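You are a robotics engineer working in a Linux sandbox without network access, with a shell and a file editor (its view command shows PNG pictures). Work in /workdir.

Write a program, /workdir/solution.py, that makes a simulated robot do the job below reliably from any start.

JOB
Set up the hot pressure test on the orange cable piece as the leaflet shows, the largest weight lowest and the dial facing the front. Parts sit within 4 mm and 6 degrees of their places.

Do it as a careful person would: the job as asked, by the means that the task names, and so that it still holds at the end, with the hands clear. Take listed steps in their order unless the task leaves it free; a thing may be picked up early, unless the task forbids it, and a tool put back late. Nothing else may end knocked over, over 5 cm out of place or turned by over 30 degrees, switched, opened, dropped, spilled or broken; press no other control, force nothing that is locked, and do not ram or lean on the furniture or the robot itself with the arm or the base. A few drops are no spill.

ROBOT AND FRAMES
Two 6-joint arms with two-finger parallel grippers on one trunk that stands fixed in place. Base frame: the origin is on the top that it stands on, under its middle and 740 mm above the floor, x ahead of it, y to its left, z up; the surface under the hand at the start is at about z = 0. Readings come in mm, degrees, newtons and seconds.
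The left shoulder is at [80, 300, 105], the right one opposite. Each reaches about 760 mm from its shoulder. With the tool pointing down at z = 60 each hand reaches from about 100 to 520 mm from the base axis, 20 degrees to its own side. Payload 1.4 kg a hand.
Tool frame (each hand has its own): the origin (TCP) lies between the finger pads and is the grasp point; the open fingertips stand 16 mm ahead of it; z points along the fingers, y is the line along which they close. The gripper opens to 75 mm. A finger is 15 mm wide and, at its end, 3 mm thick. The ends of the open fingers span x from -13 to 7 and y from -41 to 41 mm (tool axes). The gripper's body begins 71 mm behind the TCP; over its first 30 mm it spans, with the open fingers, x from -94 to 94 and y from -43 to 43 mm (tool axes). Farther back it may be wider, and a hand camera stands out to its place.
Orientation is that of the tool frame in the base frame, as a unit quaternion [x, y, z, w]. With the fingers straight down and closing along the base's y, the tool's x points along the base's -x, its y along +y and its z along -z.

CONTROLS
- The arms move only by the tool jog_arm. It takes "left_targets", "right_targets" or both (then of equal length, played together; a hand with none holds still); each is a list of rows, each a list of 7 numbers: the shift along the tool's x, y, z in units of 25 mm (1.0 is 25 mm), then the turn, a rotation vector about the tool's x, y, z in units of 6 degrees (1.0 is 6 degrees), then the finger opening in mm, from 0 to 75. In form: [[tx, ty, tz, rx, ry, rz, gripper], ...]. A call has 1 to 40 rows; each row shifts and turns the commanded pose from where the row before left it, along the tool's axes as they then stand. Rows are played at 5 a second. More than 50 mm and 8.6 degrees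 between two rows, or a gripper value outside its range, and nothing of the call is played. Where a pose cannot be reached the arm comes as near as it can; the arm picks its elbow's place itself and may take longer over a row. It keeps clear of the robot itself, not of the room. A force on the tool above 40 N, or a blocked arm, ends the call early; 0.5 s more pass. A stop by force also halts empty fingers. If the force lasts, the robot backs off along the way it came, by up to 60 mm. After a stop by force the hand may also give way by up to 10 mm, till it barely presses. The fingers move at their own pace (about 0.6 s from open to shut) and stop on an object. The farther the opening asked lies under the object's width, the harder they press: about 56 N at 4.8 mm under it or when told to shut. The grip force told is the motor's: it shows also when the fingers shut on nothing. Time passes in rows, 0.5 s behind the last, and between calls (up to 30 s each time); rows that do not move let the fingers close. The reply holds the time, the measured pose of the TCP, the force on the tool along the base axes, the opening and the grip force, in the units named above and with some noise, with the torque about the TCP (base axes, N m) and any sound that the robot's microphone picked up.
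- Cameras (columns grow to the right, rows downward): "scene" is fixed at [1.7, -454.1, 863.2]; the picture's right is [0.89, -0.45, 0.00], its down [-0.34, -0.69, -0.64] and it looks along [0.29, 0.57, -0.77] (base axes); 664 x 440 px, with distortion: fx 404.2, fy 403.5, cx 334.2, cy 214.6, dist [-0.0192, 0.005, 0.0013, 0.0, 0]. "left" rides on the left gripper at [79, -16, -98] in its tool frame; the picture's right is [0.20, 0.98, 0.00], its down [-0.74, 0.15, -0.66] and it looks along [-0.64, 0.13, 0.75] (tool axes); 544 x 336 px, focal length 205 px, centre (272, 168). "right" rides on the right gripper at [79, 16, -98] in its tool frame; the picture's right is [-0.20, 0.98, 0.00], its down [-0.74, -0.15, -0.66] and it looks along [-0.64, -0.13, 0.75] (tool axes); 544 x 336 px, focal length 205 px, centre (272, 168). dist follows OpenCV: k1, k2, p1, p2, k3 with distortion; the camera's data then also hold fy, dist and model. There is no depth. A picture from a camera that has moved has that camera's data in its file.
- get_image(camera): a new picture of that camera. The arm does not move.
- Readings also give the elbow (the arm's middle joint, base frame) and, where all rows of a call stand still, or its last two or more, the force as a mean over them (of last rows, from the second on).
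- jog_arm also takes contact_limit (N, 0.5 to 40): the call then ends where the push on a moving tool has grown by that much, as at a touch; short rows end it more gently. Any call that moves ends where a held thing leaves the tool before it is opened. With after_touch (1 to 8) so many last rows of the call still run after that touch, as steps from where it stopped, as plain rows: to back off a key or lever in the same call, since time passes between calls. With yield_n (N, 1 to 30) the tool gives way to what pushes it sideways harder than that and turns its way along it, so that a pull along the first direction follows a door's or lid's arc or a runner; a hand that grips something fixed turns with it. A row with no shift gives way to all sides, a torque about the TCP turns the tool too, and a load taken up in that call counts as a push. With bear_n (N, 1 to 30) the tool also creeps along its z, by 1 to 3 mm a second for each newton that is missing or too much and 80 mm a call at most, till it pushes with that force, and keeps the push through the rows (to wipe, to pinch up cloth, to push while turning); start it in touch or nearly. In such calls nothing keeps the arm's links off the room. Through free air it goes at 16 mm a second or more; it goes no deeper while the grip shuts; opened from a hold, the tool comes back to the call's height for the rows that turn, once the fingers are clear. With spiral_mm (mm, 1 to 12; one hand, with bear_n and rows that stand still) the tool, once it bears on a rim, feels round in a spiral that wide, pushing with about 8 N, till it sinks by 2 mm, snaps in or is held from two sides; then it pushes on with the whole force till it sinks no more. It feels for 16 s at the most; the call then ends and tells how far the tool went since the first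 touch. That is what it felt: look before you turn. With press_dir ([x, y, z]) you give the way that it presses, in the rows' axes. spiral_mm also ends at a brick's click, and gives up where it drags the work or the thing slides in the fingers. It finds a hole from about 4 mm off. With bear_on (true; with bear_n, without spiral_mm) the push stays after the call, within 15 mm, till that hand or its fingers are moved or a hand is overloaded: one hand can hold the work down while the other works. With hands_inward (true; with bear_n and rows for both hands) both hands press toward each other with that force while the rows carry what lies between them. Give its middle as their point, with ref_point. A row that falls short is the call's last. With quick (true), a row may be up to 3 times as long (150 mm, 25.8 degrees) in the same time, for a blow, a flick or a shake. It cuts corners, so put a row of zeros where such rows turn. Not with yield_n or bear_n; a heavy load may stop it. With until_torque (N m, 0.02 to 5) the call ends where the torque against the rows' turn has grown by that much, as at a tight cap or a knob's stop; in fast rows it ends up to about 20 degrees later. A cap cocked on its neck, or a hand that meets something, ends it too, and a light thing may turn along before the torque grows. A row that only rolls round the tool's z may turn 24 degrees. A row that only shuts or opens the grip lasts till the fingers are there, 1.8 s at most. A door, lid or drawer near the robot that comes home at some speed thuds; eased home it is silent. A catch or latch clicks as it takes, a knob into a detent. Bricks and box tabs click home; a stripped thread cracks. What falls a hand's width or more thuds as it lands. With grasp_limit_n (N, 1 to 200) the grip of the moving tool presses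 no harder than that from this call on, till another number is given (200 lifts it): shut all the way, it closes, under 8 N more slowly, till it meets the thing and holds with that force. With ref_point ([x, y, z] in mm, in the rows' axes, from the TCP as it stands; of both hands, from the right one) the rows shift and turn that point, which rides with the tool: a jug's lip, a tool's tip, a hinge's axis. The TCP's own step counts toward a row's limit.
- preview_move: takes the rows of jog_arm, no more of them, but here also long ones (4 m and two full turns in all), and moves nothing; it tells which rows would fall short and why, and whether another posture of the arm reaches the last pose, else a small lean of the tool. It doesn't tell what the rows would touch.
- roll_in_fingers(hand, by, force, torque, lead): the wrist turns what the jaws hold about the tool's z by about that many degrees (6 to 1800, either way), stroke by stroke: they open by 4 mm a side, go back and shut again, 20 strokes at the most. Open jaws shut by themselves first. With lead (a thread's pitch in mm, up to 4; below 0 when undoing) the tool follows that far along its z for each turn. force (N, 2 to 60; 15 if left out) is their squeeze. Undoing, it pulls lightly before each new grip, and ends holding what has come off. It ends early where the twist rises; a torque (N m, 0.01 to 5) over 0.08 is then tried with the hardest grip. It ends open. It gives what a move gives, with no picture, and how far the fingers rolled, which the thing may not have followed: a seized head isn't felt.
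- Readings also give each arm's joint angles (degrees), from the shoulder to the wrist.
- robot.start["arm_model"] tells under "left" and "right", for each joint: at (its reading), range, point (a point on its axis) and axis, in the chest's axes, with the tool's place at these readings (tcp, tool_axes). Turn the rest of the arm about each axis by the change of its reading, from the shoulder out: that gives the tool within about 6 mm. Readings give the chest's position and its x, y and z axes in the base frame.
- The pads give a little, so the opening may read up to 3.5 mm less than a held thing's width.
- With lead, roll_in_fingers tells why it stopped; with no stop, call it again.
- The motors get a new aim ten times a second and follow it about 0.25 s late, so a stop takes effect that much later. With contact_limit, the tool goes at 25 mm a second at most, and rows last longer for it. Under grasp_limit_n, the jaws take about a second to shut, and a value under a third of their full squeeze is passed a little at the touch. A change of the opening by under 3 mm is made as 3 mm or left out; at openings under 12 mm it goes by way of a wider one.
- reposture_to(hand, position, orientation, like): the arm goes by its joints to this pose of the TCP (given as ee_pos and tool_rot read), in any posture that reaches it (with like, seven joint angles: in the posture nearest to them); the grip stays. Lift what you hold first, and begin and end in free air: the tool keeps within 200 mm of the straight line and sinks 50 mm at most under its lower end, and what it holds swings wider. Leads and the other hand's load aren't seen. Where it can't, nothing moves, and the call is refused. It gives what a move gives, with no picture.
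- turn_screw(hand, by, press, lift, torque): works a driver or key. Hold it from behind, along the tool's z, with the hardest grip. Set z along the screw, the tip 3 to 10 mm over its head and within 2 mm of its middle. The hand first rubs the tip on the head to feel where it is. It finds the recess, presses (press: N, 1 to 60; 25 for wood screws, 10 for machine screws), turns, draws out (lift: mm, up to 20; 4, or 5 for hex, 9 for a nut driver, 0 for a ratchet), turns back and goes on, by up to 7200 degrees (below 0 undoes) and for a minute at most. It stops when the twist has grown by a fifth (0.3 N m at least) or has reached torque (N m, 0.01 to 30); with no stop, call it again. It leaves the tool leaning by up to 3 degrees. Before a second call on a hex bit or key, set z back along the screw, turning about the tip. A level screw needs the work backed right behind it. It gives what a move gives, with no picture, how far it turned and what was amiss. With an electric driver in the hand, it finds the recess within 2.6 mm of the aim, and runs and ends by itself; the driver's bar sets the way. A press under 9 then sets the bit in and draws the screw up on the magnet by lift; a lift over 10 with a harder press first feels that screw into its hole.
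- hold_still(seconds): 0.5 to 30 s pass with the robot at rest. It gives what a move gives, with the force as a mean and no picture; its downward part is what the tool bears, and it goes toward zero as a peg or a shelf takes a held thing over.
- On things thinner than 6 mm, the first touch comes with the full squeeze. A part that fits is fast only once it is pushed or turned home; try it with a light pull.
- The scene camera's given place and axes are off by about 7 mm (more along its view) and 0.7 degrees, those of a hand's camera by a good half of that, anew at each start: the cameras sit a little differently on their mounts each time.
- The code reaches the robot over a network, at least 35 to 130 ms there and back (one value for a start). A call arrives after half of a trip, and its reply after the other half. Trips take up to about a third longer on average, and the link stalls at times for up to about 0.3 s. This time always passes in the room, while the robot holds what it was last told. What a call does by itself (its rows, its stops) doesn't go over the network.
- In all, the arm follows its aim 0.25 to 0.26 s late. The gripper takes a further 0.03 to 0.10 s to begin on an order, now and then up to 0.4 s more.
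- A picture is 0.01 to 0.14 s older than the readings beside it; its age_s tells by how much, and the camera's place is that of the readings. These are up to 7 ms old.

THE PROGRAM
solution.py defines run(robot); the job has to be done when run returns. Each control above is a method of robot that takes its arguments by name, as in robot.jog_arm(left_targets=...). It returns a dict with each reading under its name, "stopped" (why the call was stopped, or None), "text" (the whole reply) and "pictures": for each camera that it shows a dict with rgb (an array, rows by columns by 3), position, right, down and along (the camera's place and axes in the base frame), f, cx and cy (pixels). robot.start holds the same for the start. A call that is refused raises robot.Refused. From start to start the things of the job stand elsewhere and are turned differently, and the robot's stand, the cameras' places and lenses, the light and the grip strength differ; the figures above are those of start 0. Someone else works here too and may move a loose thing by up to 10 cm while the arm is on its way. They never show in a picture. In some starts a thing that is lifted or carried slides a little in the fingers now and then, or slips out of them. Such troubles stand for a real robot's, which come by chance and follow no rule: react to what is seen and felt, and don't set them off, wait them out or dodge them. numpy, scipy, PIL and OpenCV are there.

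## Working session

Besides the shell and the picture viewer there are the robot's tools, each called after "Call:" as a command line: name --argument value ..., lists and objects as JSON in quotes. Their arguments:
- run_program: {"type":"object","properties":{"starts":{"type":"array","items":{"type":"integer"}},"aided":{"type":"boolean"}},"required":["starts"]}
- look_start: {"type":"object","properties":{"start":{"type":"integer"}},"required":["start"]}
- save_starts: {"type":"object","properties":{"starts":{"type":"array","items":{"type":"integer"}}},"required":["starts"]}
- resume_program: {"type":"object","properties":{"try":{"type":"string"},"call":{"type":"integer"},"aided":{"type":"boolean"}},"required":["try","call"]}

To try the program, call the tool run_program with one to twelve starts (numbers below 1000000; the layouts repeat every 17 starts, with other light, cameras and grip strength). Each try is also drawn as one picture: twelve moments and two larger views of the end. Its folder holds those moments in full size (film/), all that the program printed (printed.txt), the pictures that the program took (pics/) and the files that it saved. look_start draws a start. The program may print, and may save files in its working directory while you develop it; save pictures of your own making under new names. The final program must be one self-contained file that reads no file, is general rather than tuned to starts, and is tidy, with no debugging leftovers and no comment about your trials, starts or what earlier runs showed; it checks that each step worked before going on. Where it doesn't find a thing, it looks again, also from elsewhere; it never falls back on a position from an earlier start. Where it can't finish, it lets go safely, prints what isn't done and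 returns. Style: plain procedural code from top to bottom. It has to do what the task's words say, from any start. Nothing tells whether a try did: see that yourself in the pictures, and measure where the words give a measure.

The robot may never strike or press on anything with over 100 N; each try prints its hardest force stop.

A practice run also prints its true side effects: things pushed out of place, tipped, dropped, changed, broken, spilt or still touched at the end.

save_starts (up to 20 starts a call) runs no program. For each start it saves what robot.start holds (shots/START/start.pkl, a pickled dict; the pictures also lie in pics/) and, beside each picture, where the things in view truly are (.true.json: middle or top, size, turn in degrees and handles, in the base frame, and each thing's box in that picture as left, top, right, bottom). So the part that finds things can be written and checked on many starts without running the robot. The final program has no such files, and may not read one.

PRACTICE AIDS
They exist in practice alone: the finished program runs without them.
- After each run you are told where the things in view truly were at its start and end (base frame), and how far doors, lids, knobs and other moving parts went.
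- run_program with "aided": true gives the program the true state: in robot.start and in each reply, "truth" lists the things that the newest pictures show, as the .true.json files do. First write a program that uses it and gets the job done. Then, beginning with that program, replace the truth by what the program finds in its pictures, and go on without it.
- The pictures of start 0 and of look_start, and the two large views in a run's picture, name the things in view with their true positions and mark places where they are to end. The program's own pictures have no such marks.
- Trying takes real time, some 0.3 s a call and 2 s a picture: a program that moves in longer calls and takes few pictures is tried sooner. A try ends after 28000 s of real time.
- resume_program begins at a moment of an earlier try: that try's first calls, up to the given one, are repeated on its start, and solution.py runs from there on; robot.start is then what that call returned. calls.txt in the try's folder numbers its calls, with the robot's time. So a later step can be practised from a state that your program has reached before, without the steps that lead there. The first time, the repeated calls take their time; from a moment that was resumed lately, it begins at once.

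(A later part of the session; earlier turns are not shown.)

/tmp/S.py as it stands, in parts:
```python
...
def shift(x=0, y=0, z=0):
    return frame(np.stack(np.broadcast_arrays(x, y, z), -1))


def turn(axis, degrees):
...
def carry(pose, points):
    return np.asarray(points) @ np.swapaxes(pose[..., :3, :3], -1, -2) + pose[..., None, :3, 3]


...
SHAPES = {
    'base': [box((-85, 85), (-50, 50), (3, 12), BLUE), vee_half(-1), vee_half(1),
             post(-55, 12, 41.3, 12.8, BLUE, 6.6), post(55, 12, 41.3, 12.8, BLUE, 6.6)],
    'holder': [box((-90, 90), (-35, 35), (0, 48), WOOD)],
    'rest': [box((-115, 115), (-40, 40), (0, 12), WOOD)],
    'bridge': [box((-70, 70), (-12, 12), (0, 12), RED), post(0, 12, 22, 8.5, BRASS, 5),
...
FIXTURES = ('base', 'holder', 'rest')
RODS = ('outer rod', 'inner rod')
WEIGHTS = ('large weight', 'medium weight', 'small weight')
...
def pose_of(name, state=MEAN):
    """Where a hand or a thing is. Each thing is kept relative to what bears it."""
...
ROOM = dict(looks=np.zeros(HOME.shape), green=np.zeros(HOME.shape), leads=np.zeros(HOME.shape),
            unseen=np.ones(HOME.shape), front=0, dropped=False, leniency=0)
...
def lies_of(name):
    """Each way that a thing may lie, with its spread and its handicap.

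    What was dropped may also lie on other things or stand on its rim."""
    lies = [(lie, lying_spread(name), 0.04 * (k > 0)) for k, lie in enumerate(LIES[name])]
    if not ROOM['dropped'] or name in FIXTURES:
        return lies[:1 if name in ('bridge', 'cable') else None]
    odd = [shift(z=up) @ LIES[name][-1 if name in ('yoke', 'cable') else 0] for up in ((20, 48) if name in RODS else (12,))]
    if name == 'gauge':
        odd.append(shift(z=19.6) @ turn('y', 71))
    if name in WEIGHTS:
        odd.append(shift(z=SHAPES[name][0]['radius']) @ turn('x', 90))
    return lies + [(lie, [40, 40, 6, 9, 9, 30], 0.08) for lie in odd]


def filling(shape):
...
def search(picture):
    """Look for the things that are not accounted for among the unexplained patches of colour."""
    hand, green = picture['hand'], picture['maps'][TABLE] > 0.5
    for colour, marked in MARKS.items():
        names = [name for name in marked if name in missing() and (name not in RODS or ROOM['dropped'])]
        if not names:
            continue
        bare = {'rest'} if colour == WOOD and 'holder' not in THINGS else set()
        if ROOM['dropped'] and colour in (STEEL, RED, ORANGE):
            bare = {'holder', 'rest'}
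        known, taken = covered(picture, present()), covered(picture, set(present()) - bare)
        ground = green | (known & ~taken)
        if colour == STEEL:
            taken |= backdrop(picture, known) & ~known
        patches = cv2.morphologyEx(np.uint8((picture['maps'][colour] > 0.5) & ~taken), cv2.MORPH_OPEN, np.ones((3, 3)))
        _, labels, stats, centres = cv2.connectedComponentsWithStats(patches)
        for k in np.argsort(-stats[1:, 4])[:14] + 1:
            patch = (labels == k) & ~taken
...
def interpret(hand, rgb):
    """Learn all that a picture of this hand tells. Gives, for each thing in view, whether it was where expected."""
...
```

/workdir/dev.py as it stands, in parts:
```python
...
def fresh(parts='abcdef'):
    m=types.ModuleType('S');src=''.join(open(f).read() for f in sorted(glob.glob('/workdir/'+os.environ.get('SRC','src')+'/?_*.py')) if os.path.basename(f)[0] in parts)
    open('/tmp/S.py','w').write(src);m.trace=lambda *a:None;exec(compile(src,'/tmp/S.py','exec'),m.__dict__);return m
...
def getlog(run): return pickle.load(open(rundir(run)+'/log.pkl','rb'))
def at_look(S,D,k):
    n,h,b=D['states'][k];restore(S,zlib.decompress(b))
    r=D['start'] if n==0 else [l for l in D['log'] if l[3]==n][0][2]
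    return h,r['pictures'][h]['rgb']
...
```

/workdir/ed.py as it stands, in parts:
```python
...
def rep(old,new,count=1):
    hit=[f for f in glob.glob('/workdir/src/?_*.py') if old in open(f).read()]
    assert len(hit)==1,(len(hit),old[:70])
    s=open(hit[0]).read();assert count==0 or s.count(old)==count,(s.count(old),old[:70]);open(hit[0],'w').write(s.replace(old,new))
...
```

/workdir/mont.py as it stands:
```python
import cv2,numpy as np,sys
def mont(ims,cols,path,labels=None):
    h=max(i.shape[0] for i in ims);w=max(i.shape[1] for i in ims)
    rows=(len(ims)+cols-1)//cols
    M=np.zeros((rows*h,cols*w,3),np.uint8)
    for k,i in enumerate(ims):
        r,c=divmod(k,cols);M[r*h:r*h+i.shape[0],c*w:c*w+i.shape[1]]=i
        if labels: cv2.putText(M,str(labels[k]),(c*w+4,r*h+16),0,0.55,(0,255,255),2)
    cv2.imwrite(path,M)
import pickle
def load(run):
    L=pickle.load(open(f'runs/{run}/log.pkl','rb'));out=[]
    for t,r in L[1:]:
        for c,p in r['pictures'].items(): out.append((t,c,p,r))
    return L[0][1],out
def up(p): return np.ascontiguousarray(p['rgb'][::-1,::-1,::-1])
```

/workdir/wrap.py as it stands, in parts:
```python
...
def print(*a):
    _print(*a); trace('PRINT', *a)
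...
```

```bash
cd /workdir; sed -n 331,643p src/d_job.py; cat wrap.py
```

```text
def holds(robot, name, hand):
    """Whether the thing is still in the fingers. If it has just slipped out, note where to look for it."""
    if THINGS[name]['on'] != hand:
        return False
    if ARMS[hand]['gap'] < ARMS[hand]['hold'] - 2:
        grip(robot, hand, 0)
        loosen(name, stray_spread(name))
        ARMS[hand]['hold'] = ARMS[hand]['gap']
        if name in RODS and 3.5 < ARMS[hand]['gap'] < 8.5:
            print(f'The {name} has slid down to its spigot.')
            tips = carry(inverse(pose_of(name)) @ pose_of(hand), [[-7, 0, 15], [6, 0, 15]])
            displace(name, shift(z=tips[:, 2].min() - 138))
    if ARMS[hand]['gap'] > 3.5:
        return True
    print(f'The {name} slipped out of the fingers.')
    pose, seat = pose_of(name), seat_of(name)
    if np.hypot(*(pose - seat)[:2, 3]) < 6:
        put(name, 'base', inverse(pose_of('base')) @ frame(seat[:3, 3], pose[:3, :3]), [1.5, 1.5, 3, 2, 2, 5])
        THINGS[name]['misses'] = 2
    else:
        lies = np.vstack([turn('z', np.arange(360)) @ lie for lie in LIES[name][name == 'yoke':]])
        lie = lies[np.linalg.norm(step_between(pose, lies)[:, 3:], axis=1).argmin()]
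        put(name, None, frame(pose[:3, 3] * [1, 1, 0]) @ lie, lying_spread(name))
    THINGS[name]['lost'] = ROOM['dropped'] = True
    slide(robot, hand, backed_off(hand, pose_of(hand), 0, [name]))
    grip(robot, hand, 75 if clearance(hand, ARMS[hand]['q'][None], 75, [name])[0] > 10 else 20)
    look(robot, hand)
    return False


def let_go(robot, name, hand, on, pose, spread):
    """Ease the push, open the fingers, draw the hand back and see where the thing has stayed."""
    follow(robot, hand, [ARMS[hand]['q']], free=False)
    grip(robot, hand, opening_for(name, ARMS[hand]['gap'] + 1, on))
    pose = inverse(pose_of(on)) @ pose
    attach(name, on, pose, spread, frame(pose[:3, 3]))
    slide(robot, hand, backed_off(hand, pose_of(hand), ARMS[hand]['gap'], [name]))
    if look(robot, hand)['seen'].get(name) is False:
        THINGS[name]['lost'] = True
    if name in ('cable', 'gauge') and on == 'base':
        inspect(robot, name, hand)


def tool_for(name, hand, pose):
    """The tool's pose that brings the held thing to this one."""
    return pose @ inverse(pose_of(name)) @ pose_of(hand)


def bring(robot, name, hand, pose):
    """Carry the held thing to this pose."""
    goal = np.clip(angles_for(hand, tool_for(name, hand, pose)), LOWEST + 2, HIGHEST - 2)
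    arrived = go(robot, hand, goal)
    if not holds(robot, name, hand):
        return False
    loosen(name, 0.3 * stray_spread(name))
    return arrived


def line_up(robot, name, hand, spin, eyes):
    """Line the held part up just over its guides, by these hands' cameras."""
    for up, tolerance, looks in ((10, 1.5, eyes[:-1]), (4, 0.6, eyes)):
        for eye in looks:
            look(robot, eye)
        off = step_between(mouth_of(name) @ spin, pose_of(name))
        trace('over', off)  # dev
        if 'base' not in present() or THINGS[name]['misses'] > 1 or np.hypot(*off[:2]) > 30 or off[2] < 0:
            return False
        tool = tool_for(name, hand, shift(z=up) @ mouth_of(name) @ spin)
        if settle(robot, hand, tool, tolerance, foot_of(name, inverse(pose_of(hand)) @ pose_of(name))) > 4 * tolerance:
            note_setback(hand, tool_for(name, hand, seat_of(name) @ spin))
            return False
    return True


def lower(robot, name, hand, pose, slack):
    """Lower the held thing to within slack of this pose. Friction holds a stretched arm back by several
    millimetres, so aim deeper until the thing gets there or the hand bears down on something."""
    deeper = 0
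    for _ in range(4):
        moving = slide(robot, hand, tool_for(name, hand, shift(z=-deeper) @ pose), 4, free=False)
        lag = pose_of(name)[2, 3] - pose[2, 3]
        trace('   lag', step_between(pose, pose_of(name))[:3], ARMS[hand]['force'])  # dev
        if not moving or lag < slack or ARMS[hand]['force'][2] > 4.5 or deeper + lag > 24:
            break
        deeper += min(lag, 6)
    return moving and lag < slack


def sink(robot, name, hand, spin, eyes, short):
    """Lower the lined-up part down its guides, to so far short of its seat. True if it can be let go."""
    way = mouth_of(name)[2, 3] - seat_of(name)[2, 3]
    for depth in np.arange(15, way - short - 6, 24):
        pose = moved(mouth_of(name), step_between(mouth_of(name), seat_of(name)) * depth / way) @ spin
        if not lower(robot, name, hand, pose, 5):
            return False
        if depth == 15 and len(eyes) > 1:
            look(robot, eyes[0])
            trace('   entered', foot_of(name, pose_of(name)) - foot_of(name, pose))  # dev
            if np.hypot(*(foot_of(name, pose_of(name)) - foot_of(name, pose))[:2]) > 5:
                return False
    for _ in range(2):
        lower(robot, name, hand, shift(z=short - 1) @ seat_of(name) @ spin, 2.5)
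        for eye in eyes:
            look(robot, eye)
        off = foot_of(name, pose_of(name)) - foot_of(name, seat_of(name))
        trace('down', step_between(seat_of(name) @ spin, pose_of(name)), ARMS[hand]['force'])  # dev
        if off[2] < np.clip(way / 3, 3.5, 13):
            return np.hypot(*off[:2]) < 7
    return False


def lift_to(robot, name, hand, height):
    """Lift the held thing straight up until it is seen at this height, even if it slides in the fingers."""
    for _ in range(3):
        if pose_of(name)[2, 3] > height - 6 or not holds(robot, name, hand):
            break
        slide(robot, hand, shift(z=height - pose_of(name)[2, 3]) @ pose_of(hand), free=False)
        if holds(robot, name, hand):
            look(robot, hand)


def insert(robot, name, hand, goal):
    """Put the held part down its guides to the goal, turned in the handiest way, and let go of it."""
    short, aside = goal[2, 3] - seat_of(name)[2, 3], np.zeros(2)
    spins = frame([0, 0, 0], (inverse(seat_of(name)) @ goal)[:3, :3]) @ SAME[name]
    for attempt in range(7):
        if not (holds(robot, name, hand) and find(robot, 'base')) or THINGS[name]['misses'] > 3:
            return
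        if set(borne_by('base')) & set(missing()):
            return
        tools = tool_for(name, hand, shift(z=short) @ seat_of(name) @ spins)
        merit = rate(hand, name, tools, ARMS[hand]['gap'] + 10, lift_of(name, 'base', goal))
        spin = shift(*aside) @ spins[merit.argmax()]
        trace('insert', name, 'merit', merit.max(), aside)  # dev
        if merit.max() < -9:
            return
        if not bring(robot, name, hand, shift(z=24) @ mouth_of(name) @ spin):
            note_setback(hand, tools[merit.argmax()])
            continue
        in_view = look(robot, hand)['seen'].get(GUIDES[name]) and name != 'gauge'
        watched = (attempt or not in_view) and second_view(robot, hand, foot_of(name, mouth_of(name)))
        eyes = [OTHER[hand], hand] if watched else [hand]
        down = line_up(robot, name, hand, spin, eyes) and sink(robot, name, hand, spin, eyes, short)
        for part in borne_by('base'):
            loosen(part, [0.4, 0.4, 0.2, 0.4, 0.4, 0.3])
        if not holds(robot, name, hand):
            return
        if down:
            pose = shift(z=seat_of(name)[2, 3] - pose_of(name)[2, 3]) @ pose_of(name)
            let_go(robot, name, hand, 'base', pose, [1.5, 1.5, 2, 1.5, 1.5, 2])
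            return
        print(f'The {name} did not go in.')
        drift = (foot_of(name, inverse(mouth_of(name)) @ pose_of(name)))[:2] - aside
        aside = -drift * min(0.6, 1.5 / np.hypot(*drift)) + np.random.normal(0, 0.7 * (attempt > 1), 2)
        loosen(name, 0.5 * stray_spread(name))
        lift_to(robot, name, hand, mouth_of(name)[2, 3] + 20)
    note_setback(hand, tools[merit.argmax()])


def turn_gauge(robot, hand, goal):
    """Turn the held gauge about its stem in the bush, until its dial faces as at the goal, and let go of it."""
    foot = pose_of('gauge')[:3, 3]
    for _ in range(3):
        arc = straight(frame(foot, pose_of('gauge')[:3, :3]), frame(foot, goal[:3, :3]), spin=2)
        path = angles_for(hand, tool_for('gauge', hand, arc))
        if joint_room(path).min() < 0 or not follow(robot, hand, path, free=False):
            note_setback(hand, pose_of(hand))
            break
        look(robot, hand)
        trace('turned', step_between(goal, pose_of('gauge')))  # dev
        if abs(step_between(goal, pose_of('gauge'))[5]) < 1.5:
            break
    let_go(robot, 'gauge', hand, 'base', pose_of('gauge'), [1, 1, 1, 1, 1, 3])


def lay_down(robot, name, hand, poses, on=None):
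    """Put the held thing down at the handiest of these poses, if any is within reach."""
    poses = (poses[:, None] @ SAME[name]).reshape(-1, 4, 4)
    for _ in range(3):
        if not (len(poses) and holds(robot, name, hand)):
            return
        lift = lift_of(name, on, poses[0])
        merit = rate(hand, name, tool_for(name, hand, poses), ARMS[hand]['gap'] + 10, lift)
        pose = poses[merit.argmax()]
        trace('lay', name, merit.max(), pose[:3, 3])  # dev
        if merit.max() < -9:
            return
        local = inverse(pose_of(on)) @ pose
        if bring(robot, name, hand, shift(z=lift + 10) @ pose):
            look(robot, hand)
            pose, foot = pose_of(on) @ local, (inverse(pose_of(hand)) @ pose_of(name))[:3, 3]
            if settle(robot, hand, tool_for(name, hand, shift(z=47 if on else 10) @ pose), 1.2, foot) < (3 if on else 8):
                if not on or lower(robot, name, hand, shift(z=29) @ pose, 5):
                    lower(robot, name, hand, shift(z=-3) @ pose, 1.5)
            if holds(robot, name, hand) and pose_of(name)[2, 3] < pose[2, 3] + 8:
                let_go(robot, name, hand, on, pose, np.minimum(lying_spread(name), 4))
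                return
        if holds(robot, name, hand):
            note_setback(hand, tool_for(name, hand, pose))
            lift_to(robot, name, hand, pose[2, 3] + lift)


def set_aside(robot, name, hand):
    """Free a hand of its load on any clear spot. If the fingers are in the way, it stands on an edge and tips over."""
    for tilt in (0, 15, 40, 70):
        if THINGS[name]['on'] == hand:
            poses = free_poses(name, [hand])
            if tilt:
                tilts = ROUND[::6] @ turn('x', tilt) @ inverse(ROUND[::6])
                poses = frame(poses[::3, None, :3, 3], tilts[:, :3, :3] @ poses[::3, None, :3, :3]).reshape(-1, 4, 4)
                poses[:, 2, 3] -= carry(poses, corners(SHAPES[name]))[..., 2].min(1)
                ROOM['dropped'] = True
            lay_down(robot, name, hand, poses)


# ---------------------------------------------------------------- the job

def survey(robot):
    """Raise both hands and look round until all things and the base's front are known."""
    set_up(robot.start)
    for hand in SIDE:
        interpret(hand, robot.start['pictures'][hand]['rgb'])
    for hand in SIDE:
        rise(robot, hand)
        look(robot, hand)
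    explore(robot, NAMES, WITHIN_REACH, 25)
    for last in (False, False, True):
        for name in present():
            if THINGS[name]['sightings'] < 2:
                view(robot, name)
                THINGS[name]['lost'] |= last and THINGS[name]['sightings'] < 2
    explore(robot, NAMES, WITHIN_REACH, 10)
    trace('found', missing(), ROOM['front'])  # dev
    if not all(find(robot, name) for name in ('base', *RODS)):
        return False
    for _ in range(6):
        if abs(ROOM['front']) < 8:
            view(robot, 'base')
    return True


def order_of_work():
    """The leaflet's order. The rod that is the easier to take comes first and gets the farther socket."""
    rods = sorted(RODS, key=lambda rod: -max(
        (way['merit'] for way in ways_to_hold(rod, pose_of(rod), THINGS[rod]['on'])), default=0))
    nearer = 55 if (inverse(pose_of('base')) @ pose_of(rods[0]))[0, 3] > 0 else -55
    SOCKETS.update(zip(rods, (-nearer, nearer)))
    return rods + [name for name in SEATS if name not in RODS]


def view(robot, name):
    """Look at a thing from a new place."""
    ROOM['unseen'][:] = 1
    explore(robot, [None], ramp(np.linalg.norm(GRID - pose_of(name)[:3, 3] * [1, 1, 0], axis=2), 130, 60), 1)


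def move_part(robot, name, hand, grasp, width, goal, on):
    """Carry out one step of a plan. A part that can't be got to its goal is put back."""
    bearer, from_seat = THINGS[name]['on'], inverse(seat_of(name)) @ goal
    if not pick(robot, name, hand, grasp, width):
        return
    origin, goal = pose_of(name), seat_of(name) @ from_seat if on else goal
    if name == 'gauge' and on == 'base' and np.linalg.norm(step_between(goal, origin)[:3]) < 6:
        turn_gauge(robot, hand, goal)
        return
    lift_to(robot, name, hand, origin[2, 3] + lift_of(name, bearer, origin))
    if on == 'base':
        insert(robot, name, hand, goal)
    else:
        lay_down(robot, name, hand, goal[None])
    if bearer != 'base' and (on or bearer):
        lay_down(robot, name, hand, origin[None], bearer)
    set_aside(robot, name, hand)


def mount(robot, name, earlier):
    """Get one part into its place, grasping it anew as often as that takes. The earlier ones have to be in theirs."""
    for attempt in range(20):
        hand = THINGS.get(name, {}).get('on')
        gone = [k for k, part in enumerate(earlier) if part in missing()]
        if attempt % 6 == 5 and name in present() and hand is None:
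            forget(name)
        if hand in ARMS:
            THINGS[name]['misses'] = 0
            insert(robot, name, hand, seat_of(name))
            set_aside(robot, name, hand)
        elif gone:
            if not mount(robot, earlier[gone[0]], earlier[:gone[0]]):
                return False
        elif not (find(robot, 'base') and find(robot, name)) or seated(name):
            break
        elif step := plan(name):
            trace('plan', name, step[0], step[2], step[4], 'lean', np.degrees(np.arccos(-(pose_of(name) @ step[1])[2, 2])))  # dev
            move_part(robot, name, *step)
        else:
            view(robot, name)
    return seated(name)


def run(robot):
    try:
        if survey(robot):
            order = order_of_work()
            if all(mount(robot, name, order[:k]) for k, name in enumerate(order)):
                view(robot, 'base')
    except robot.Refused as refusal:
        print('The robot refused a call:', refusal)
    for hand in SIDE:
        for name in borne_by(hand):
            set_aside(robot, name, hand)
        travel(robot, hand, TUCKED + [25 * SIDE[hand], 0, 0, 0, 0, 0])
    left = [name for name in SEATS if not seated(name, 4, 6)]
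    print('Not done: ' + ', '.join(left) + ' not in place.' if left else 'The test is set up.')


# ================================================================ dev wrapper
import pickle, time, traceback
np.set_printoptions(precision=1, suppress=True, linewidth=200)
LOG = []; NCALL = [0]; T0 = time.time(); TRUTH = {}; TRACE = open('trace.txt', 'w'); _print = print
def print(*a):
    _print(*a); trace('PRINT', *a)
def trace(*a):
    _print('[%d %.0fs]' % (NCALL[0], time.process_time()), *[round(float(x), 2) if isinstance(x, (float, np.floating)) else x for x in a], flush=True, file=TRACE)
def state():
    return pickle.dumps(dict(MEAN=MEAN, COVARIANCE=COVARIANCE.astype(np.float64), ARMS=ARMS, THINGS=THINGS, SOCKETS=SOCKETS, ROOM={k: (v.astype(np.float16) if isinstance(v, np.ndarray) else v) for k, v in ROOM.items()}))
class Logged:
    def __init__(s, r): s.r = r; s.start = r.start; s.Refused = r.Refused
    def __getattr__(s, n):
        f = getattr(s.r, n)
        def g(**k):
            r = f(**k); NCALL[0] += 1
            LOG.append((n, k, dict(r), NCALL[0]))
            return r
        return g
_run, _interpret = run, interpret
STATES = []
def interpret(hand, rgb):
    import zlib
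    STATES.append((NCALL[0], hand, zlib.compress(state(), 1)))
    p = _interpret(hand, rgb)
    if DEBUG: trace('   look', len(STATES) - 1, hand[0], ' '.join('%s%s%.0f/%d' % (n[:3], {True: '+', False: '-', None: '?'}[v], 100 * p['fits'][n]['score'], p['fits'][n]['count']) for n, v in p['seen'].items() if n in p['fits'] and (v is not None or p['fits'][n]['count'] > 14)))
    return p
DEBUG = True
def run(robot):
    try:
        _run(Logged(robot))
    except Exception:
        print(traceback.format_exc())
    finally:
        trace('end')
        pickle.dump(dict(start=dict(robot.start), log=LOG, states=STATES, final=state()), open('log.pkl', 'wb'))
```

```bash
cd /workdir; cat dev.py; cat see.py; grep -n "look" runs/023_start88/trace.txt | head -40
```

```text
import sys,pickle,time,types,glob,os
import numpy as np,cv2
from mont import *
np.set_printoptions(precision=2,suppress=True,linewidth=170)
def fresh(parts='abcdef'):
    m=types.ModuleType('S');src=''.join(open(f).read() for f in sorted(glob.glob('/workdir/'+os.environ.get('SRC','src')+'/?_*.py')) if os.path.basename(f)[0] in parts)
    open('/tmp/S.py','w').write(src);m.trace=lambda *a:None;exec(compile(src,'/tmp/S.py','exec'),m.__dict__);return m
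TN={'base':'pressure rig base','holder':'drilled plywood holder','rest':'plywood yoke rest','bridge':'gauge bridge','cable':'cable test piece','yoke':'load yoke','large weight':'large ring weight','medium weight':'medium ring weight','small weight':'small ring weight','gauge':'dent gauge','outer rod':'guide rod','inner rod':'guide rod'}
def err(S,name,truth):
    T=S.pose_of(name);e=S.corners(S.SHAPES[name]);c=S.carry(T,[(e.min(0)+e.max(0))/2])[0]
    ts=[t for t in truth if t['name']==TN[name]]
    if not ts: return None
    t=min(ts,key=lambda t:np.linalg.norm(c-t['centre']));yaw=np.degrees(np.arctan2(T[1,0],T[0,0]))
    dy=0 if 'weight' in name or 'rod' in name else (yaw-t['yaw']+90)%180-90
    return np.r_[c-t['centre']+[0,0,11*(name=='rest')],dy,np.degrees(np.arccos(abs(T[2,2])))-t['tilt']]
def draw(S,pic,rgb,s=2,names=None):
    im=cv2.resize(np.ascontiguousarray(rgb[...,::-1]),None,fx=s,fy=s,interpolation=cv2.INTER_CUBIC);h=pic['hand'];txt=[]
    def one(n,T,col,label):
        P,_,sd,*_=S.contour(pic,S.SHAPES[n],T,S.scenery(h,[o for o in S.THINGS if o!=n and not S.THINGS[o]['lost']]));uv=S.project(h,S.carry(T,P))
        for u in uv: cv2.circle(im,tuple(((u+.5)*s*16-8).round().astype(int)),int(5*s),col,-1,cv2.LINE_AA,4)
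        if len(uv): txt.append((label,uv.mean(0)*s,col))
    for n in S.THINGS:
        if names and n not in names: continue
        f=pic['fits'].get(n,{});ok=pic['seen'].get(n)
        one(n,S.inverse(S.camera_of(h))@S.pose_of(n),(255,0,255) if ok else (255,255,0) if ok is None else (0,0,255),'%s %.2f/%d'%(n[:3],f.get('score',0),f.get('count',0)))
    for r in pic.get('tried',[]):
        if r['count'] and pic['fits'].get(r['name']) is not r: one(r['name'],r['pose'],(0,255,255),'?%s %.2f'%(r['name'][:3],r['merit']))
    im=np.ascontiguousarray(im[::-1,::-1])
    for l,u,col in txt: cv2.putText(im,l,(int(im.shape[1]-u[0])-30,int(im.shape[0]-u[1])-22),0,.42,col,1,cv2.LINE_AA)
    return im
import zlib,json
def restore(S,blob):
    d=pickle.loads(blob);S.MEAN[:]=d['MEAN'];S.COVARIANCE[:]=d['COVARIANCE']
    for k in('ARMS','THINGS','ROOM'):
        (k=='ROOM' or getattr(S,k).clear());getattr(S,k).update({a:(b.astype(float) if isinstance(b,np.ndarray) else b) for a,b in d[k].items()})
    S.SOCKETS.update(d.get('SOCKETS',{}))
    for t in S.THINGS.values(): t.setdefault('sightings',0);t.setdefault('misses',0)
def rundir(run): return sorted(glob.glob(f'/workdir/runs/{run}'))[-1]
def getlog(run): return pickle.load(open(rundir(run)+'/log.pkl','rb'))
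def at_look(S,D,k):
    n,h,b=D['states'][k];restore(S,zlib.decompress(b))
    r=D['start'] if n==0 else [l for l in D['log'] if l[3]==n][0][2]
    return h,r['pictures'][h]['rgb']
def truth_of(s):
    T={}
    for f in glob.glob(f'/workdir/shots/{s}/pics/*.true.json'):
        for t in json.load(open(f))['things']: T[(t['name'],tuple(t['centre']))]=t
    return list(T.values())
from dev import *
# python see.py RUN k1,k2[,..] [scale] [raw]
S=fresh();D=getlog(sys.argv[1]);ims=[];sc=float(sys.argv[3]) if len(sys.argv)>3 else 1.4
for k in map(int,sys.argv[2].split(',')):
    h,rgb=at_look(S,D,k);pic=S.interpret(h,rgb)
    ims.append(draw(S,pic,rgb,sc) if len(sys.argv)<5 else cv2.resize(np.ascontiguousarray(rgb[::-1,::-1,::-1]),None,fx=sc,fy=sc,interpolation=cv2.INTER_CUBIC))
mont(ims,min(2 if sc>1.05 else 3,len(ims)),'v/a.png',sys.argv[2].split(','))
1:[0 2s]    look 0 l bas+78/184 hol+99/52 res+98/50 yok+87/99 lar+98/32 med+98/33 sma+93/22 gau+65/81 out-7/98 inn+90/73
2:[2 3s]    look 1 l bas+81/201 hol+90/50 res+96/69 lar+97/32 med+98/31 sma+98/22 gau+49/60 out-10/31 inn+83/76
3:[5 6s]    look 2 r bas+58/203 hol+97/76 bri+85/84 gau+74/52 out-7/49 inn+74/100
4:[7 8s]    look 3 r bas+75/181 hol+98/106 bri+84/70 out-11/110 inn+98/57
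5:[10 10s]    look 4 l bas+84/170 hol+99/101 med+98/26 gau+55/63 out-29/65 inn+90/32
6:[12 12s]    look 5 l bas+85/195 hol+98/146 bri+98/16 gau+66/70
7:[14 13s]    look 6 l bas+59/90 yok+74/125 med+98/17 sma+98/17 inn+94/48
8:[16 14s]    look 7 l hol+93/143 bri+95/120 gau+75/24
9:[18 15s]    look 8 r res+97/109 cab+78/83 yok+93/34 lar+95/42
10:[20 17s]    look 9 l bas+76/246 hol+99/99 res+97/65 bri+90/101 med+98/31 gau+49/68 out-23/109 inn+79/78
11:[22 18s]    look 10 r bas+90/18 res+94/165 cab+83/101 lar+90/76 med+98/41 gau+76/68
12:[25 20s]    look 11 r res+93/153 lar+99/65 med+87/44 sma+84/41 gau+82/28
13:[28 21s]    look 12 l bas+91/62 res+96/94 cab+65/27 yok+80/132 lar+98/43 med+98/32 sma+98/35 inn+83/125
14:[30 22s]    look 13 l hol+87/149 bri+97/117
15:[32 24s]    look 14 l bas+84/176 hol+99/51 med+98/28 gau+57/71 out-16/74 inn+81/66
16:[34 27s]    look 15 l bas+73/226 hol+99/90 res+94/89 cab+78/54 lar+96/36 med+95/28 sma+98/28 gau+50/79 out-17/70 inn+86/86
17:[37 29s]    look 16 r bas+63/136 res+92/99 bri+87/68 cab+83/71 lar+88/52 med+92/36 sma+93/41 gau+75/65 inn+78/52
18:[40 31s]    look 17 l bas+79/189 hol+99/93 bri+99/111 lar+98/18 med+98/26 out?20/18 inn+85/64
19:[42 33s]    look 18 l bas+79/253 hol+98/28 res+98/25 lar+97/15 med+98/19 sma+97/18 gau+63/73 out-5/73 inn+93/58
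20:[44 34s]    look 19 r res+92/135 cab+82/100 lar+98/35
21:[47 35s]    look 20 r bas?55/19 bri+92/36
22:[49 37s]    look 21 l bas+90/36 hol+93/107 bri+96/92 gau+67/38
23:[51 38s]    look 22 r res+97/111 cab+58/69 yok+93/144 lar+99/52 med+91/32 sma+98/40 inn+76/18
24:[53 40s]    look 23 l bas+79/157 hol+99/132 bri+89/124 sma+98/17 gau+52/70 out?25/24 inn+77/59
25:[56 41s]    look 24 l yok+76/103
26:[60 43s]    look 25 r bas+61/75 hol+97/115 bri+92/90 out-23/123
27:[62 45s]    look 26 r bas+77/181 res+99/113 yok+74/93 lar+93/71 med+98/16 sma+84/42 out+82/56 inn+92/20
31:[66 47s]    look 27 l bas+77/300 yok+96/45 med+93/39 sma+98/29 out+88/82 inn+94/47
36:[70 52s]    look 28 l bas+78/297 res+95/42 bri+98/118 med+98/39 out+78/71 inn+91/67
38:[78 53s]    look 29 l bas+61/250 res+84/18 bri+90/35 med+95/34 out+48/110 inn+86/25
41:[82 54s]    look 30 l bas+68/247 res+96/23 bri+96/92 med+96/43 out+85/85 inn+95/38
43:[84 55s]    look 31 l hol+94/60 out+83/87 inn+50/102
45:[86 57s]    look 32 r bas+78/185 hol+99/85 bri+83/69 gau+70/86 out-28/39 inn+62/77
47:[91 58s]    look 33 r bas+79/184 hol+99/85 bri+81/69 gau+71/87 out-17/34 inn+67/75
48:[92 59s]    look 34 l hol+93/72 out+80/86 inn+51/110
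52:[98 60s]    look 35 l hol+92/61 out+90/87 inn+49/100
54:[101 61s]    look 36 l res+85/74 cab+76/34 yok+75/36 gau?20/19 out+73/88 inn+72/94
56:[103 63s]    look 37 r bas+65/223 hol+99/50 bri+87/55 med+98/27 gau+65/68 out?41/39 inn+70/53
58:[105 64s]    look 38 r bas+64/225 hol+98/36 bri+90/52 med+96/27 gau+68/68 out+47/49 inn+71/55
59:[106 66s]    look 39 l bas+90/77 res+85/76 cab+74/32 yok+58/80 lar+86/18 med+97/27 gau+55/57 out+78/75 inn+72/101
```

```bash
cd /workdir; export OMP_NUM_THREADS=1; cat > t26.py <<'EOF'
from dev import *
D=getlog('023_start88')
for ups in ((20,48),(7,20,48)):
    S=fresh()
    src=open('/tmp/S.py').read().replace('((20, 48) if name in RODS','(%s if name in RODS'%(ups,))
    exec(compile(src,'/tmp/S.py','exec'),S.__dict__)
    for k in (1,2,3,4,5,9,14,15,17,18,23,25,26):
        h,rgb=at_look(S,D,k);pic=S.interpret(h,rgb)
        print(ups,k,pic['seen'].get('outer rod'),[(r['name'][:3],round(r['merit'],2),round(r['score'],2),r['count'],round(r['first'][2,3])) for r in pic['tried'] if 'rod' in r['name']], S.carry(S.pose_of('outer rod'),[[0,0,0],[0,0,153]]).ravel() if pic['seen'].get('outer rod') else '')
EOF
python t26.py
```

```text
(20, 48) 1 False [('out', np.float64(0.46), np.float64(0.57), 111, 54), ('out', np.float64(-0.59), np.float64(0.45), 33, 6), ('out', np.float64(-0.73), np.float64(0.39), 34, 26), ('out', np.float64(0.11), np.float64(0.5), 52, 54), ('out', np.float64(0.15), np.float64(0.5), 53, 54)] 
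(20, 48) 2 False [('out', np.float64(0.61), np.float64(0.64), 78, 6), ('out', np.float64(0.16), np.float64(0.28), 75, 54), ('out', np.float64(0.72), np.float64(0.75), 77, 6), ('out', np.float64(0.25), np.float64(0.51), 61, 26), ('out', np.float64(0.18), np.float64(0.29), 95, 54)] 
(20, 48) 3 False [('out', np.float64(0.43), np.float64(0.52), 84, 6), ('out', np.float64(0.58), np.float64(0.86), 44, 26), ('out', np.float64(0.48), np.float64(0.52), 84, 6), ('out', np.float64(-0.02), np.float64(0.32), 62, 54)] 
(20, 48) 4 False [('out', np.float64(-0.47), np.float64(0.49), 32, 6), ('out', np.float64(-0.27), np.float64(0.55), 43, 26), ('out', np.float64(0.44), np.float64(0.7), 62, 26), ('out', np.float64(0.29), np.float64(0.41), 67, 54)] 
(20, 48) 5 None [('out', np.float64(0.4), np.float64(0.51), 84, 26), ('out', np.float64(0.26), np.float64(0.43), 72, 6)] 
(20, 48) 9 False [('out', np.float64(-0.39), np.float64(0.67), 49, 54), ('out', np.float64(-0.81), np.float64(0.68), 11, 6), ('out', np.float64(0.46), np.float64(0.49), 86, 6), ('out', np.float64(0.39), np.float64(0.43), 84, 6)] 
(20, 48) 14 False [('out', np.float64(0.47), np.float64(0.57), 103, 26), ('out', np.float64(-2.03), 0, 0, 6)] 
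(20, 48) 15 False [('out', np.float64(0.42), np.float64(0.53), 128, 26), ('out', np.float64(-0.51), np.float64(0.54), 29, 6), ('out', np.float64(0.16), np.float64(0.38), 62, 6)] 
(20, 48) 17 None [('out', np.float64(0.49), np.float64(0.6), 106, 54), ('out', np.float64(-0.07), np.float64(0.51), 43, 6), ('out', np.float64(0.35), np.float64(0.39), 79, 6), ('out', np.float64(-0.65), np.float64(0.49), 28, 54), ('out', np.float64(-0.38), np.float64(0.54), 31, 26)] 
(20, 48) 18 False [('out', np.float64(0.52), np.float64(0.62), 108, 54), ('out', np.float64(-0.81), np.float64(0.84), 15, 26)] 
(20, 48) 23 None [('out', np.float64(0.55), np.float64(0.66), 91, 26), ('out', np.float64(0.36), np.float64(0.39), 94, 6)] 
(20, 48) 25 False [('out', np.float64(0.6), np.float64(0.72), 101, 6), ('out', np.float64(0.04), np.float64(0.15), 105, 54), ('out', np.float64(0.62), np.float64(0.73), 93, 26), ('out', np.float64(0.42), np.float64(0.54), 77, 26), ('out', np.float64(0.38), np.float64(0.42), 68, 6)] 
(20, 48) 26 True [('out', np.float64(0.11), np.float64(0.38), 56, 6), ('out', np.float64(0.77), np.float64(0.82), 56, 6)] [281.53 150.12   6.   146.96  77.32   6.01]
(7, 20, 48) 1 False [('out', np.float64(0.49), np.float64(0.6), 98, 13), ('out', np.float64(-0.59), np.float64(0.45), 33, 6), ('out', np.float64(-0.69), np.float64(0.39), 35, 13), ('out', np.float64(0.11), np.float64(0.5), 53, 54), ('out', np.float64(0.1), np.float64(0.49), 55, 54)] 
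(7, 20, 48) 2 False [('out', np.float64(0.61), np.float64(0.64), 78, 6), ('out', np.float64(0.16), np.float64(0.27), 73, 54), ('out', np.float64(0.72), np.float64(0.75), 77, 6), ('out', np.float64(0.49), np.float64(0.64), 42, 13), ('out', np.float64(0.21), np.float64(0.31), 101, 54)] 
(7, 20, 48) 3 False [('out', np.float64(0.43), np.float64(0.54), 108, 13), ('out', np.float64(0.63), np.float64(0.74), 87, 54), ('out', np.float64(0.48), np.float64(0.52), 84, 6), ('out', np.float64(-0.01), np.float64(0.33), 61, 54)] 
(7, 20, 48) 4 False [('out', np.float64(-0.47), np.float64(0.49), 32, 6), ('out', np.float64(-0.21), np.float64(0.39), 56, 13), ('out', np.float64(0.52), np.float64(0.78), 62, 26), ('out', np.float64(0.27), np.float64(0.39), 57, 26)] 
(7, 20, 48) 5 None [('out', np.float64(0.5), np.float64(0.61), 84, 26), ('out', np.float64(0.35), np.float64(0.48), 87, 26)] 
(7, 20, 48) 9 False [('out', np.float64(-0.4), np.float64(0.59), 39, 6), ('out', np.float64(-0.8), np.float64(0.61), 21, 13), ('out', np.float64(0.46), np.float64(0.49), 86, 6), ('out', np.float64(0.39), np.float64(0.43), 84, 6)] 
(7, 20, 48) 14 False [('out', np.float64(0.51), np.float64(0.62), 100, 13), ('out', np.float64(-1.39), np.float64(0.51), 11, 26)] 
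(7, 20, 48) 15 False [('out', np.float64(0.39), np.float64(0.63), 109, 26), ('out', np.float64(-0.51), np.float64(0.54), 29, 6), ('out', np.float64(0.16), np.float64(0.38), 62, 6)] 
(7, 20, 48) 17 None [('out', np.float64(0.52), np.float64(0.64), 88, 54), ('out', np.float64(-0.07), np.float64(0.51), 43, 6), ('out', np.float64(0.35), np.float64(0.39), 79, 6), ('out', np.float64(-0.38), np.float64(0.54), 31, 13), ('out', np.float64(-0.35), np.float64(0.53), 31, 13)] 
(7, 20, 48) 18 False [('out', np.float64(0.69), np.float64(0.8), 105, 54), ('out', np.float64(-1.35), np.float64(0.24), 19, 26)] 
(7, 20, 48) 23 None [('out', np.float64(0.55), np.float64(0.66), 77, 13), ('out', np.float64(0.41), np.float64(0.52), 96, 26)] 
(7, 20, 48) 25 False [('out', np.float64(0.6), np.float64(0.72), 101, 6), ('out', np.float64(-0.02), np.float64(0.14), 103, 54), ('out', np.float64(0.6), np.float64(0.71), 97, 26), ('out', np.float64(0.65), np.float64(0.79), 42, 13), ('out', np.float64(0.38), np.float64(0.42), 68, 6)] 
(7, 20, 48) 26 True [('out', np.float64(0.11), np.float64(0.38), 56, 6), ('out', np.float64(0.77), np.float64(0.82), 56, 6)] [281.53 150.12   6.   146.96  77.32   6.01]
```

```bash
cd /workdir; export OMP_NUM_THREADS=1; python see.py 023_start88 15,18,2,25 1.6; sed -n 26,36p runs/023_start88/trace.txt
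```

```text
[60 43s]    look 25 r bas+61/75 hol+97/115 bri+92/90 out-23/123
[62 45s]    look 26 r bas+77/181 res+99/113 yok+74/93 lar+93/71 med+98/16 sma+84/42 out+82/56 inn+92/20
[62 46s] direct outer rod 161 88.79
[62 46s] plan outer rod left 12 base lean 30.0
[66 47s]       strayed outer rod [  0.   0. 153.] 42.32 -61.57 0.88
[66 47s]    look 27 l bas+77/300 yok+96/45 med+93/39 sma+98/29 out+88/82 inn+94/47
[66 47s] pick outer rod off [-130.2  -64.5   -0.2   -2.1    3.8  161.9] to go [ 52.8   3.9 -61.6  -2.    3.3 161.3]
[67 49s] direct outer rod 161 59.74
[67 51s] via 73.1 86.06 [ 63.7 -61.7   6. ]
[67 51s] plan outer rod left 12 base lean 17.64
[70 52s]    look 28 l bas+78/297 res+95/42 bri+98/118 med+98/39 out+78/71 inn+91/67
```

View /workdir/v/a.png

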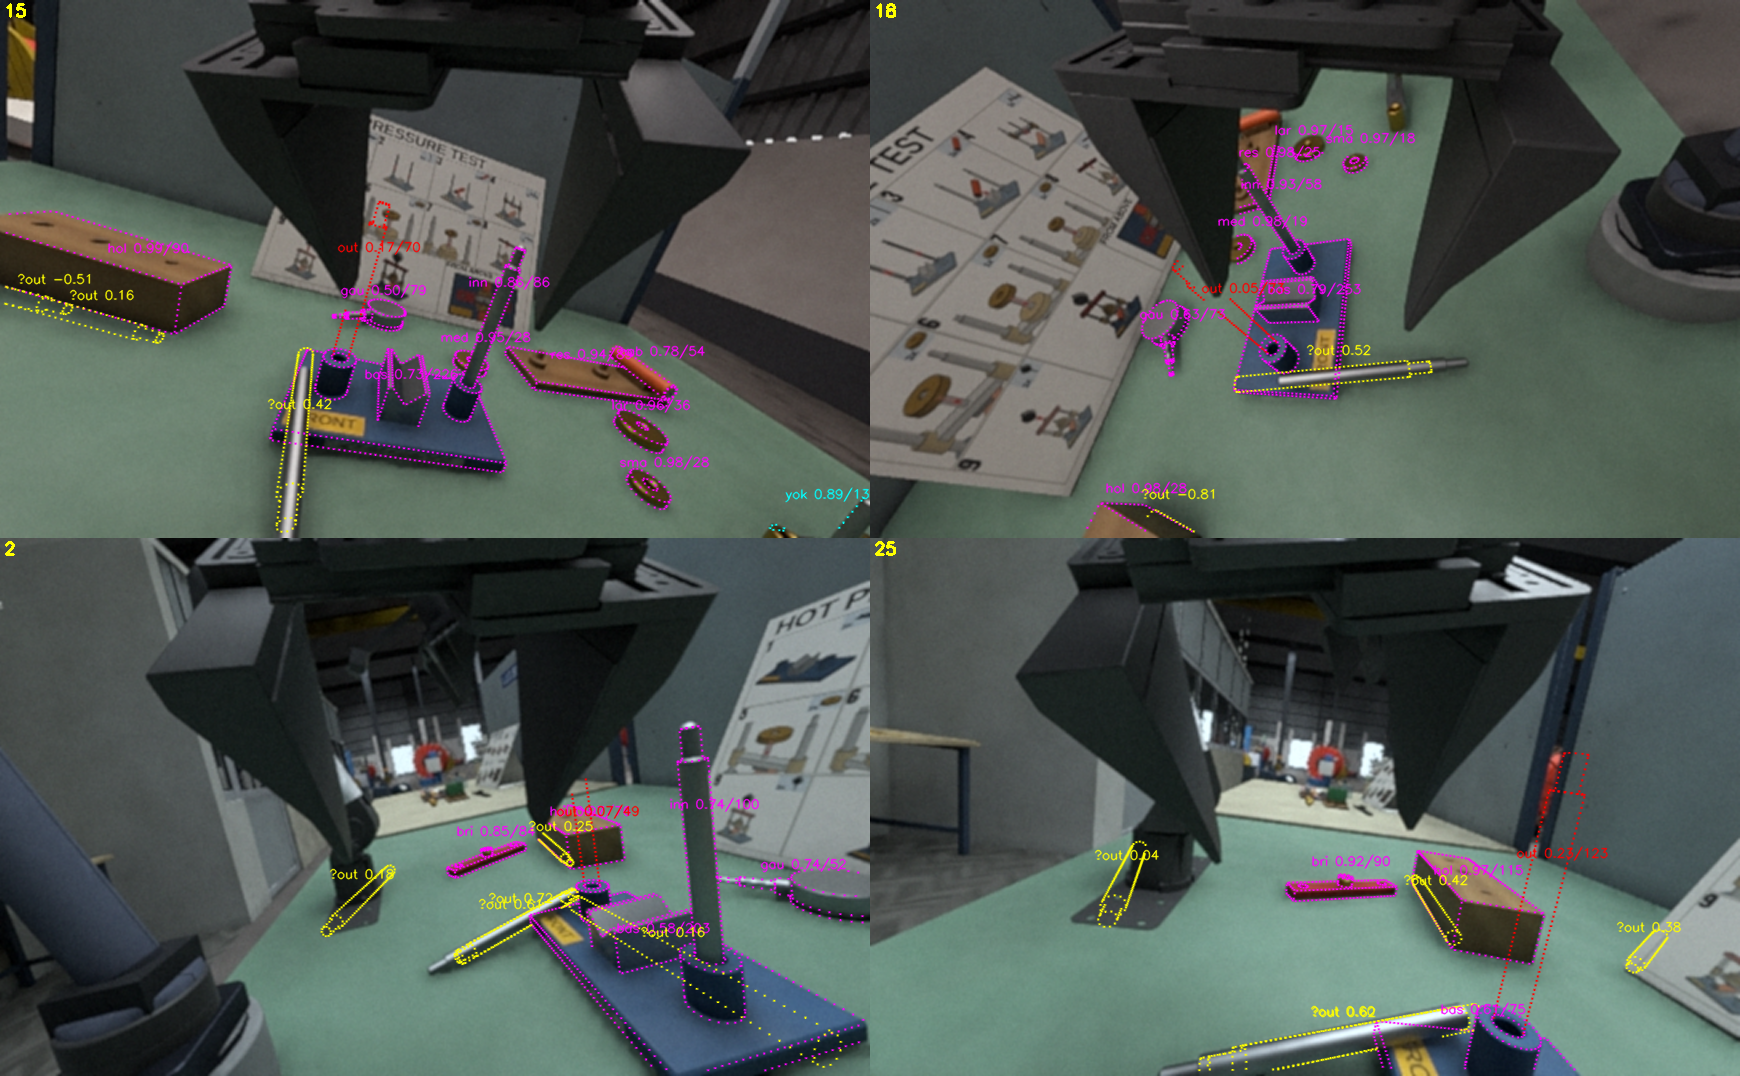

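```bash
cd /workdir; export OMP_NUM_THREADS=1; cat > t26.py <<'EOF'
from dev import *
D=getlog('023_start88')
for ups in ((20,48),(7,20,48)):
    S=fresh()
    src=open('/tmp/S.py').read().replace('((20, 48) if name in RODS','(%s if name in RODS'%(ups,)).replace("bare = {'holder', 'rest'}","bare = set(FIXTURES)")
    exec(compile(src,'/tmp/S.py','exec'),S.__dict__)
    for k in (1,2,3,4,5,9,14,15,17,18,23,25,26):
        h,rgb=at_look(S,D,k);pic=S.interpret(h,rgb)
        print(ups,k,pic['seen'].get('outer rod'),[(float(round(r['merit'],2)),float(round(r['score'],2)),r['count'],round(r['first'][2,3])) for r in pic['tried'] if 'rod' in r['name'] and r['merit']>0.3], S.carry(S.pose_of('outer rod'),[[0,0,0],[0,0,153]]).ravel() if pic['seen'].get('outer rod') else '')
EOF
python t26.py
```

```text
(20, 48) 1 False [(0.58, 0.69, 97, 26)] 
(20, 48) 2 False [(0.7, 0.75, 66, 6), (0.46, 0.57, 99, 54)] 
(20, 48) 3 False [(0.42, 0.53, 104, 26), (0.6, 0.71, 89, 54)] 
(20, 48) 4 False [(0.51, 0.77, 61, 26), (0.52, 0.78, 61, 26)] 
(20, 48) 5 None [(0.61, 0.73, 80, 26)] 
(20, 48) 9 False [(0.35, 0.81, 83, 26), (0.46, 0.49, 86, 6), (0.39, 0.43, 84, 6)] 
(20, 48) 14 False [(0.57, 0.68, 96, 26)] 
(20, 48) 15 False [(0.48, 0.72, 90, 26)] 
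(20, 48) 17 None [(0.56, 0.67, 90, 26), (0.51, 0.62, 93, 26), (0.35, 0.39, 79, 6)] 
(20, 48) 18 True [(0.75, 0.86, 97, 26)] [284.79 110.75  22.52 135.63  82.39   3.67]
(20, 48) 23 None [(0.56, 0.67, 87, 26), (0.36, 0.39, 94, 6)] 
(20, 48) 25 False [(0.58, 0.71, 101, 6), (0.44, 0.55, 76, 26), (0.38, 0.42, 68, 6)] 
(20, 48) 26 True [(0.76, 0.81, 57, 6)] [281.31 149.68   6.   146.36  77.58   6.  ]
(7, 20, 48) 1 False [(0.54, 0.65, 97, 26)] 
(7, 20, 48) 2 False [(0.7, 0.75, 66, 6), (0.56, 0.68, 79, 13), (0.49, 0.64, 42, 13)] 
(7, 20, 48) 3 False [(0.47, 0.58, 94, 13), (0.63, 0.74, 87, 54)] 
(7, 20, 48) 4 False [(0.52, 0.78, 61, 26), (0.52, 0.78, 61, 26)] 
(7, 20, 48) 5 None [(0.48, 0.6, 76, 26), (0.35, 0.48, 87, 26)] 
(7, 20, 48) 9 False [(0.4, 0.5, 123, 13), (0.31, 0.42, 78, 54), (0.46, 0.49, 86, 6), (0.39, 0.43, 84, 6)] 
(7, 20, 48) 14 False [(0.59, 0.7, 96, 26)] 
(7, 20, 48) 15 False [(0.52, 0.78, 68, 13)] 
(7, 20, 48) 17 None [(0.5, 0.61, 105, 54), (0.35, 0.49, 48, 54), (0.56, 0.67, 88, 13), (0.35, 0.39, 79, 6)] 
(7, 20, 48) 18 True [(0.74, 0.85, 101, 26)] [284.66 110.76  22.69 135.43  82.52   4.23]
(7, 20, 48) 23 None [(0.59, 0.7, 89, 26), (0.41, 0.52, 96, 26)] 
(7, 20, 48) 25 False [(0.58, 0.71, 101, 6), (0.65, 0.79, 42, 13), (0.38, 0.42, 68, 6)] 
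(7, 20, 48) 26 True [(0.76, 0.81, 57, 6)] [281.31 149.68   6.   146.36  77.58   6.  ]
```

```bash
cd /workdir; export OMP_NUM_THREADS=1; cat > e.py <<'EOF'
from ed import *
rep("""            bare = {'holder', 'rest'}
""","""            bare = set(FIXTURES)
""")
rep("""    if name in WEIGHTS:
        odd.append(shift(z=SHAPES[name][0]['radius']) @ turn('x', 90))
""","""    if name in WEIGHTS:
        odd.append(shift(z=SHAPES[name][0]['radius']) @ turn('x', 90))
    if name in RODS:
        lies += [(shift(z=up) @ turn('x', 90 + slope), [40, 40, 2, 2, 2, 30], 0.02) for up, slope in ((21, 6.5), (6, -6))]
""")
EOF
cat ed.py; python e.py; cat > t26.py <<'EOF'
from dev import *
D=getlog('023_start88')
S=fresh()
for k in (1,2,3,4,5,9,14,15,17,18,23,25,26):
    t=time.time();h,rgb=at_look(S,D,k);S.ROOM['leniency']=0;pic=S.interpret(h,rgb)
    print(k,round(time.time()-t,1),pic['seen'].get('outer rod'),[(float(round(r['merit'],2)),float(round(r['score'],2)),r['count'],round(r['first'][2,3])) for r in pic['tried'] if 'rod' in r['name'] and r['merit']>0.3], S.carry(S.pose_of('outer rod'),[[0,0,0],[0,0,153]]).ravel() if pic['seen'].get('outer rod') else '')
EOF
python t26.py
```

```text
import glob
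def rep(old,new,count=1):
    hit=[f for f in glob.glob('/workdir/src/?_*.py') if old in open(f).read()]
    assert len(hit)==1,(len(hit),old[:70])
    s=open(hit[0]).read();assert count==0 or s.count(old)==count,(s.count(old),old[:70]);open(hit[0],'w').write(s.replace(old,new))
def func(name,new):
    import re
    for f in glob.glob('/workdir/src/?_*.py'):
        s=open(f).read();m=re.search(r'^def '+name+r'\(.*?(?=\n\n\n|\n*\Z)',s,re.S|re.M)
        if m: open(f,'w').write(s[:m.start()]+new.strip('\n')+s[m.end():] if new.strip() else s[:m.start()]+s[m.end():].lstrip('\n'));return
    raise KeyError(name)
1 1.9 False [(0.62, 0.67, 95, 6)] 
2 2.7 False [(0.7, 0.75, 66, 6), (0.62, 0.67, 75, 21)] 
3 2.0 False [(0.45, 0.5, 101, 6), (0.64, 0.75, 86, 54)] 
4 2.8 False [(0.6, 0.8, 61, 21), (0.59, 0.79, 62, 21), (0.31, 0.37, 64, 6)] 
5 1.7 None [(0.56, 0.62, 76, 21), (0.36, 0.41, 89, 6)] 
9 2.6 False [(0.48, 0.52, 112, 21), (0.46, 0.49, 86, 6), (0.4, 0.45, 89, 6)] 
14 1.6 False [(0.66, 0.71, 90, 6)] 
15 2.6 False [(0.49, 0.59, 117, 26), (0.34, 0.47, 55, 54)] 
17 2.2 None [(0.59, 0.7, 94, 54), (0.62, 0.74, 65, 21), (0.36, 0.41, 80, 6)] 
18 1.5 True [(0.8, 0.85, 97, 21)] [285.63 110.21  20.97 136.17  82.46   3.61]
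23 1.8 None [(0.64, 0.69, 83, 6), (0.38, 0.49, 94, 26)] 
25 2.0 False [(0.58, 0.71, 101, 6), (0.43, 0.54, 76, 26), (0.38, 0.42, 68, 6)] 
26 2.2 None [(0.76, 0.81, 57, 6), (0.36, 0.48, 67, 54)] 
```

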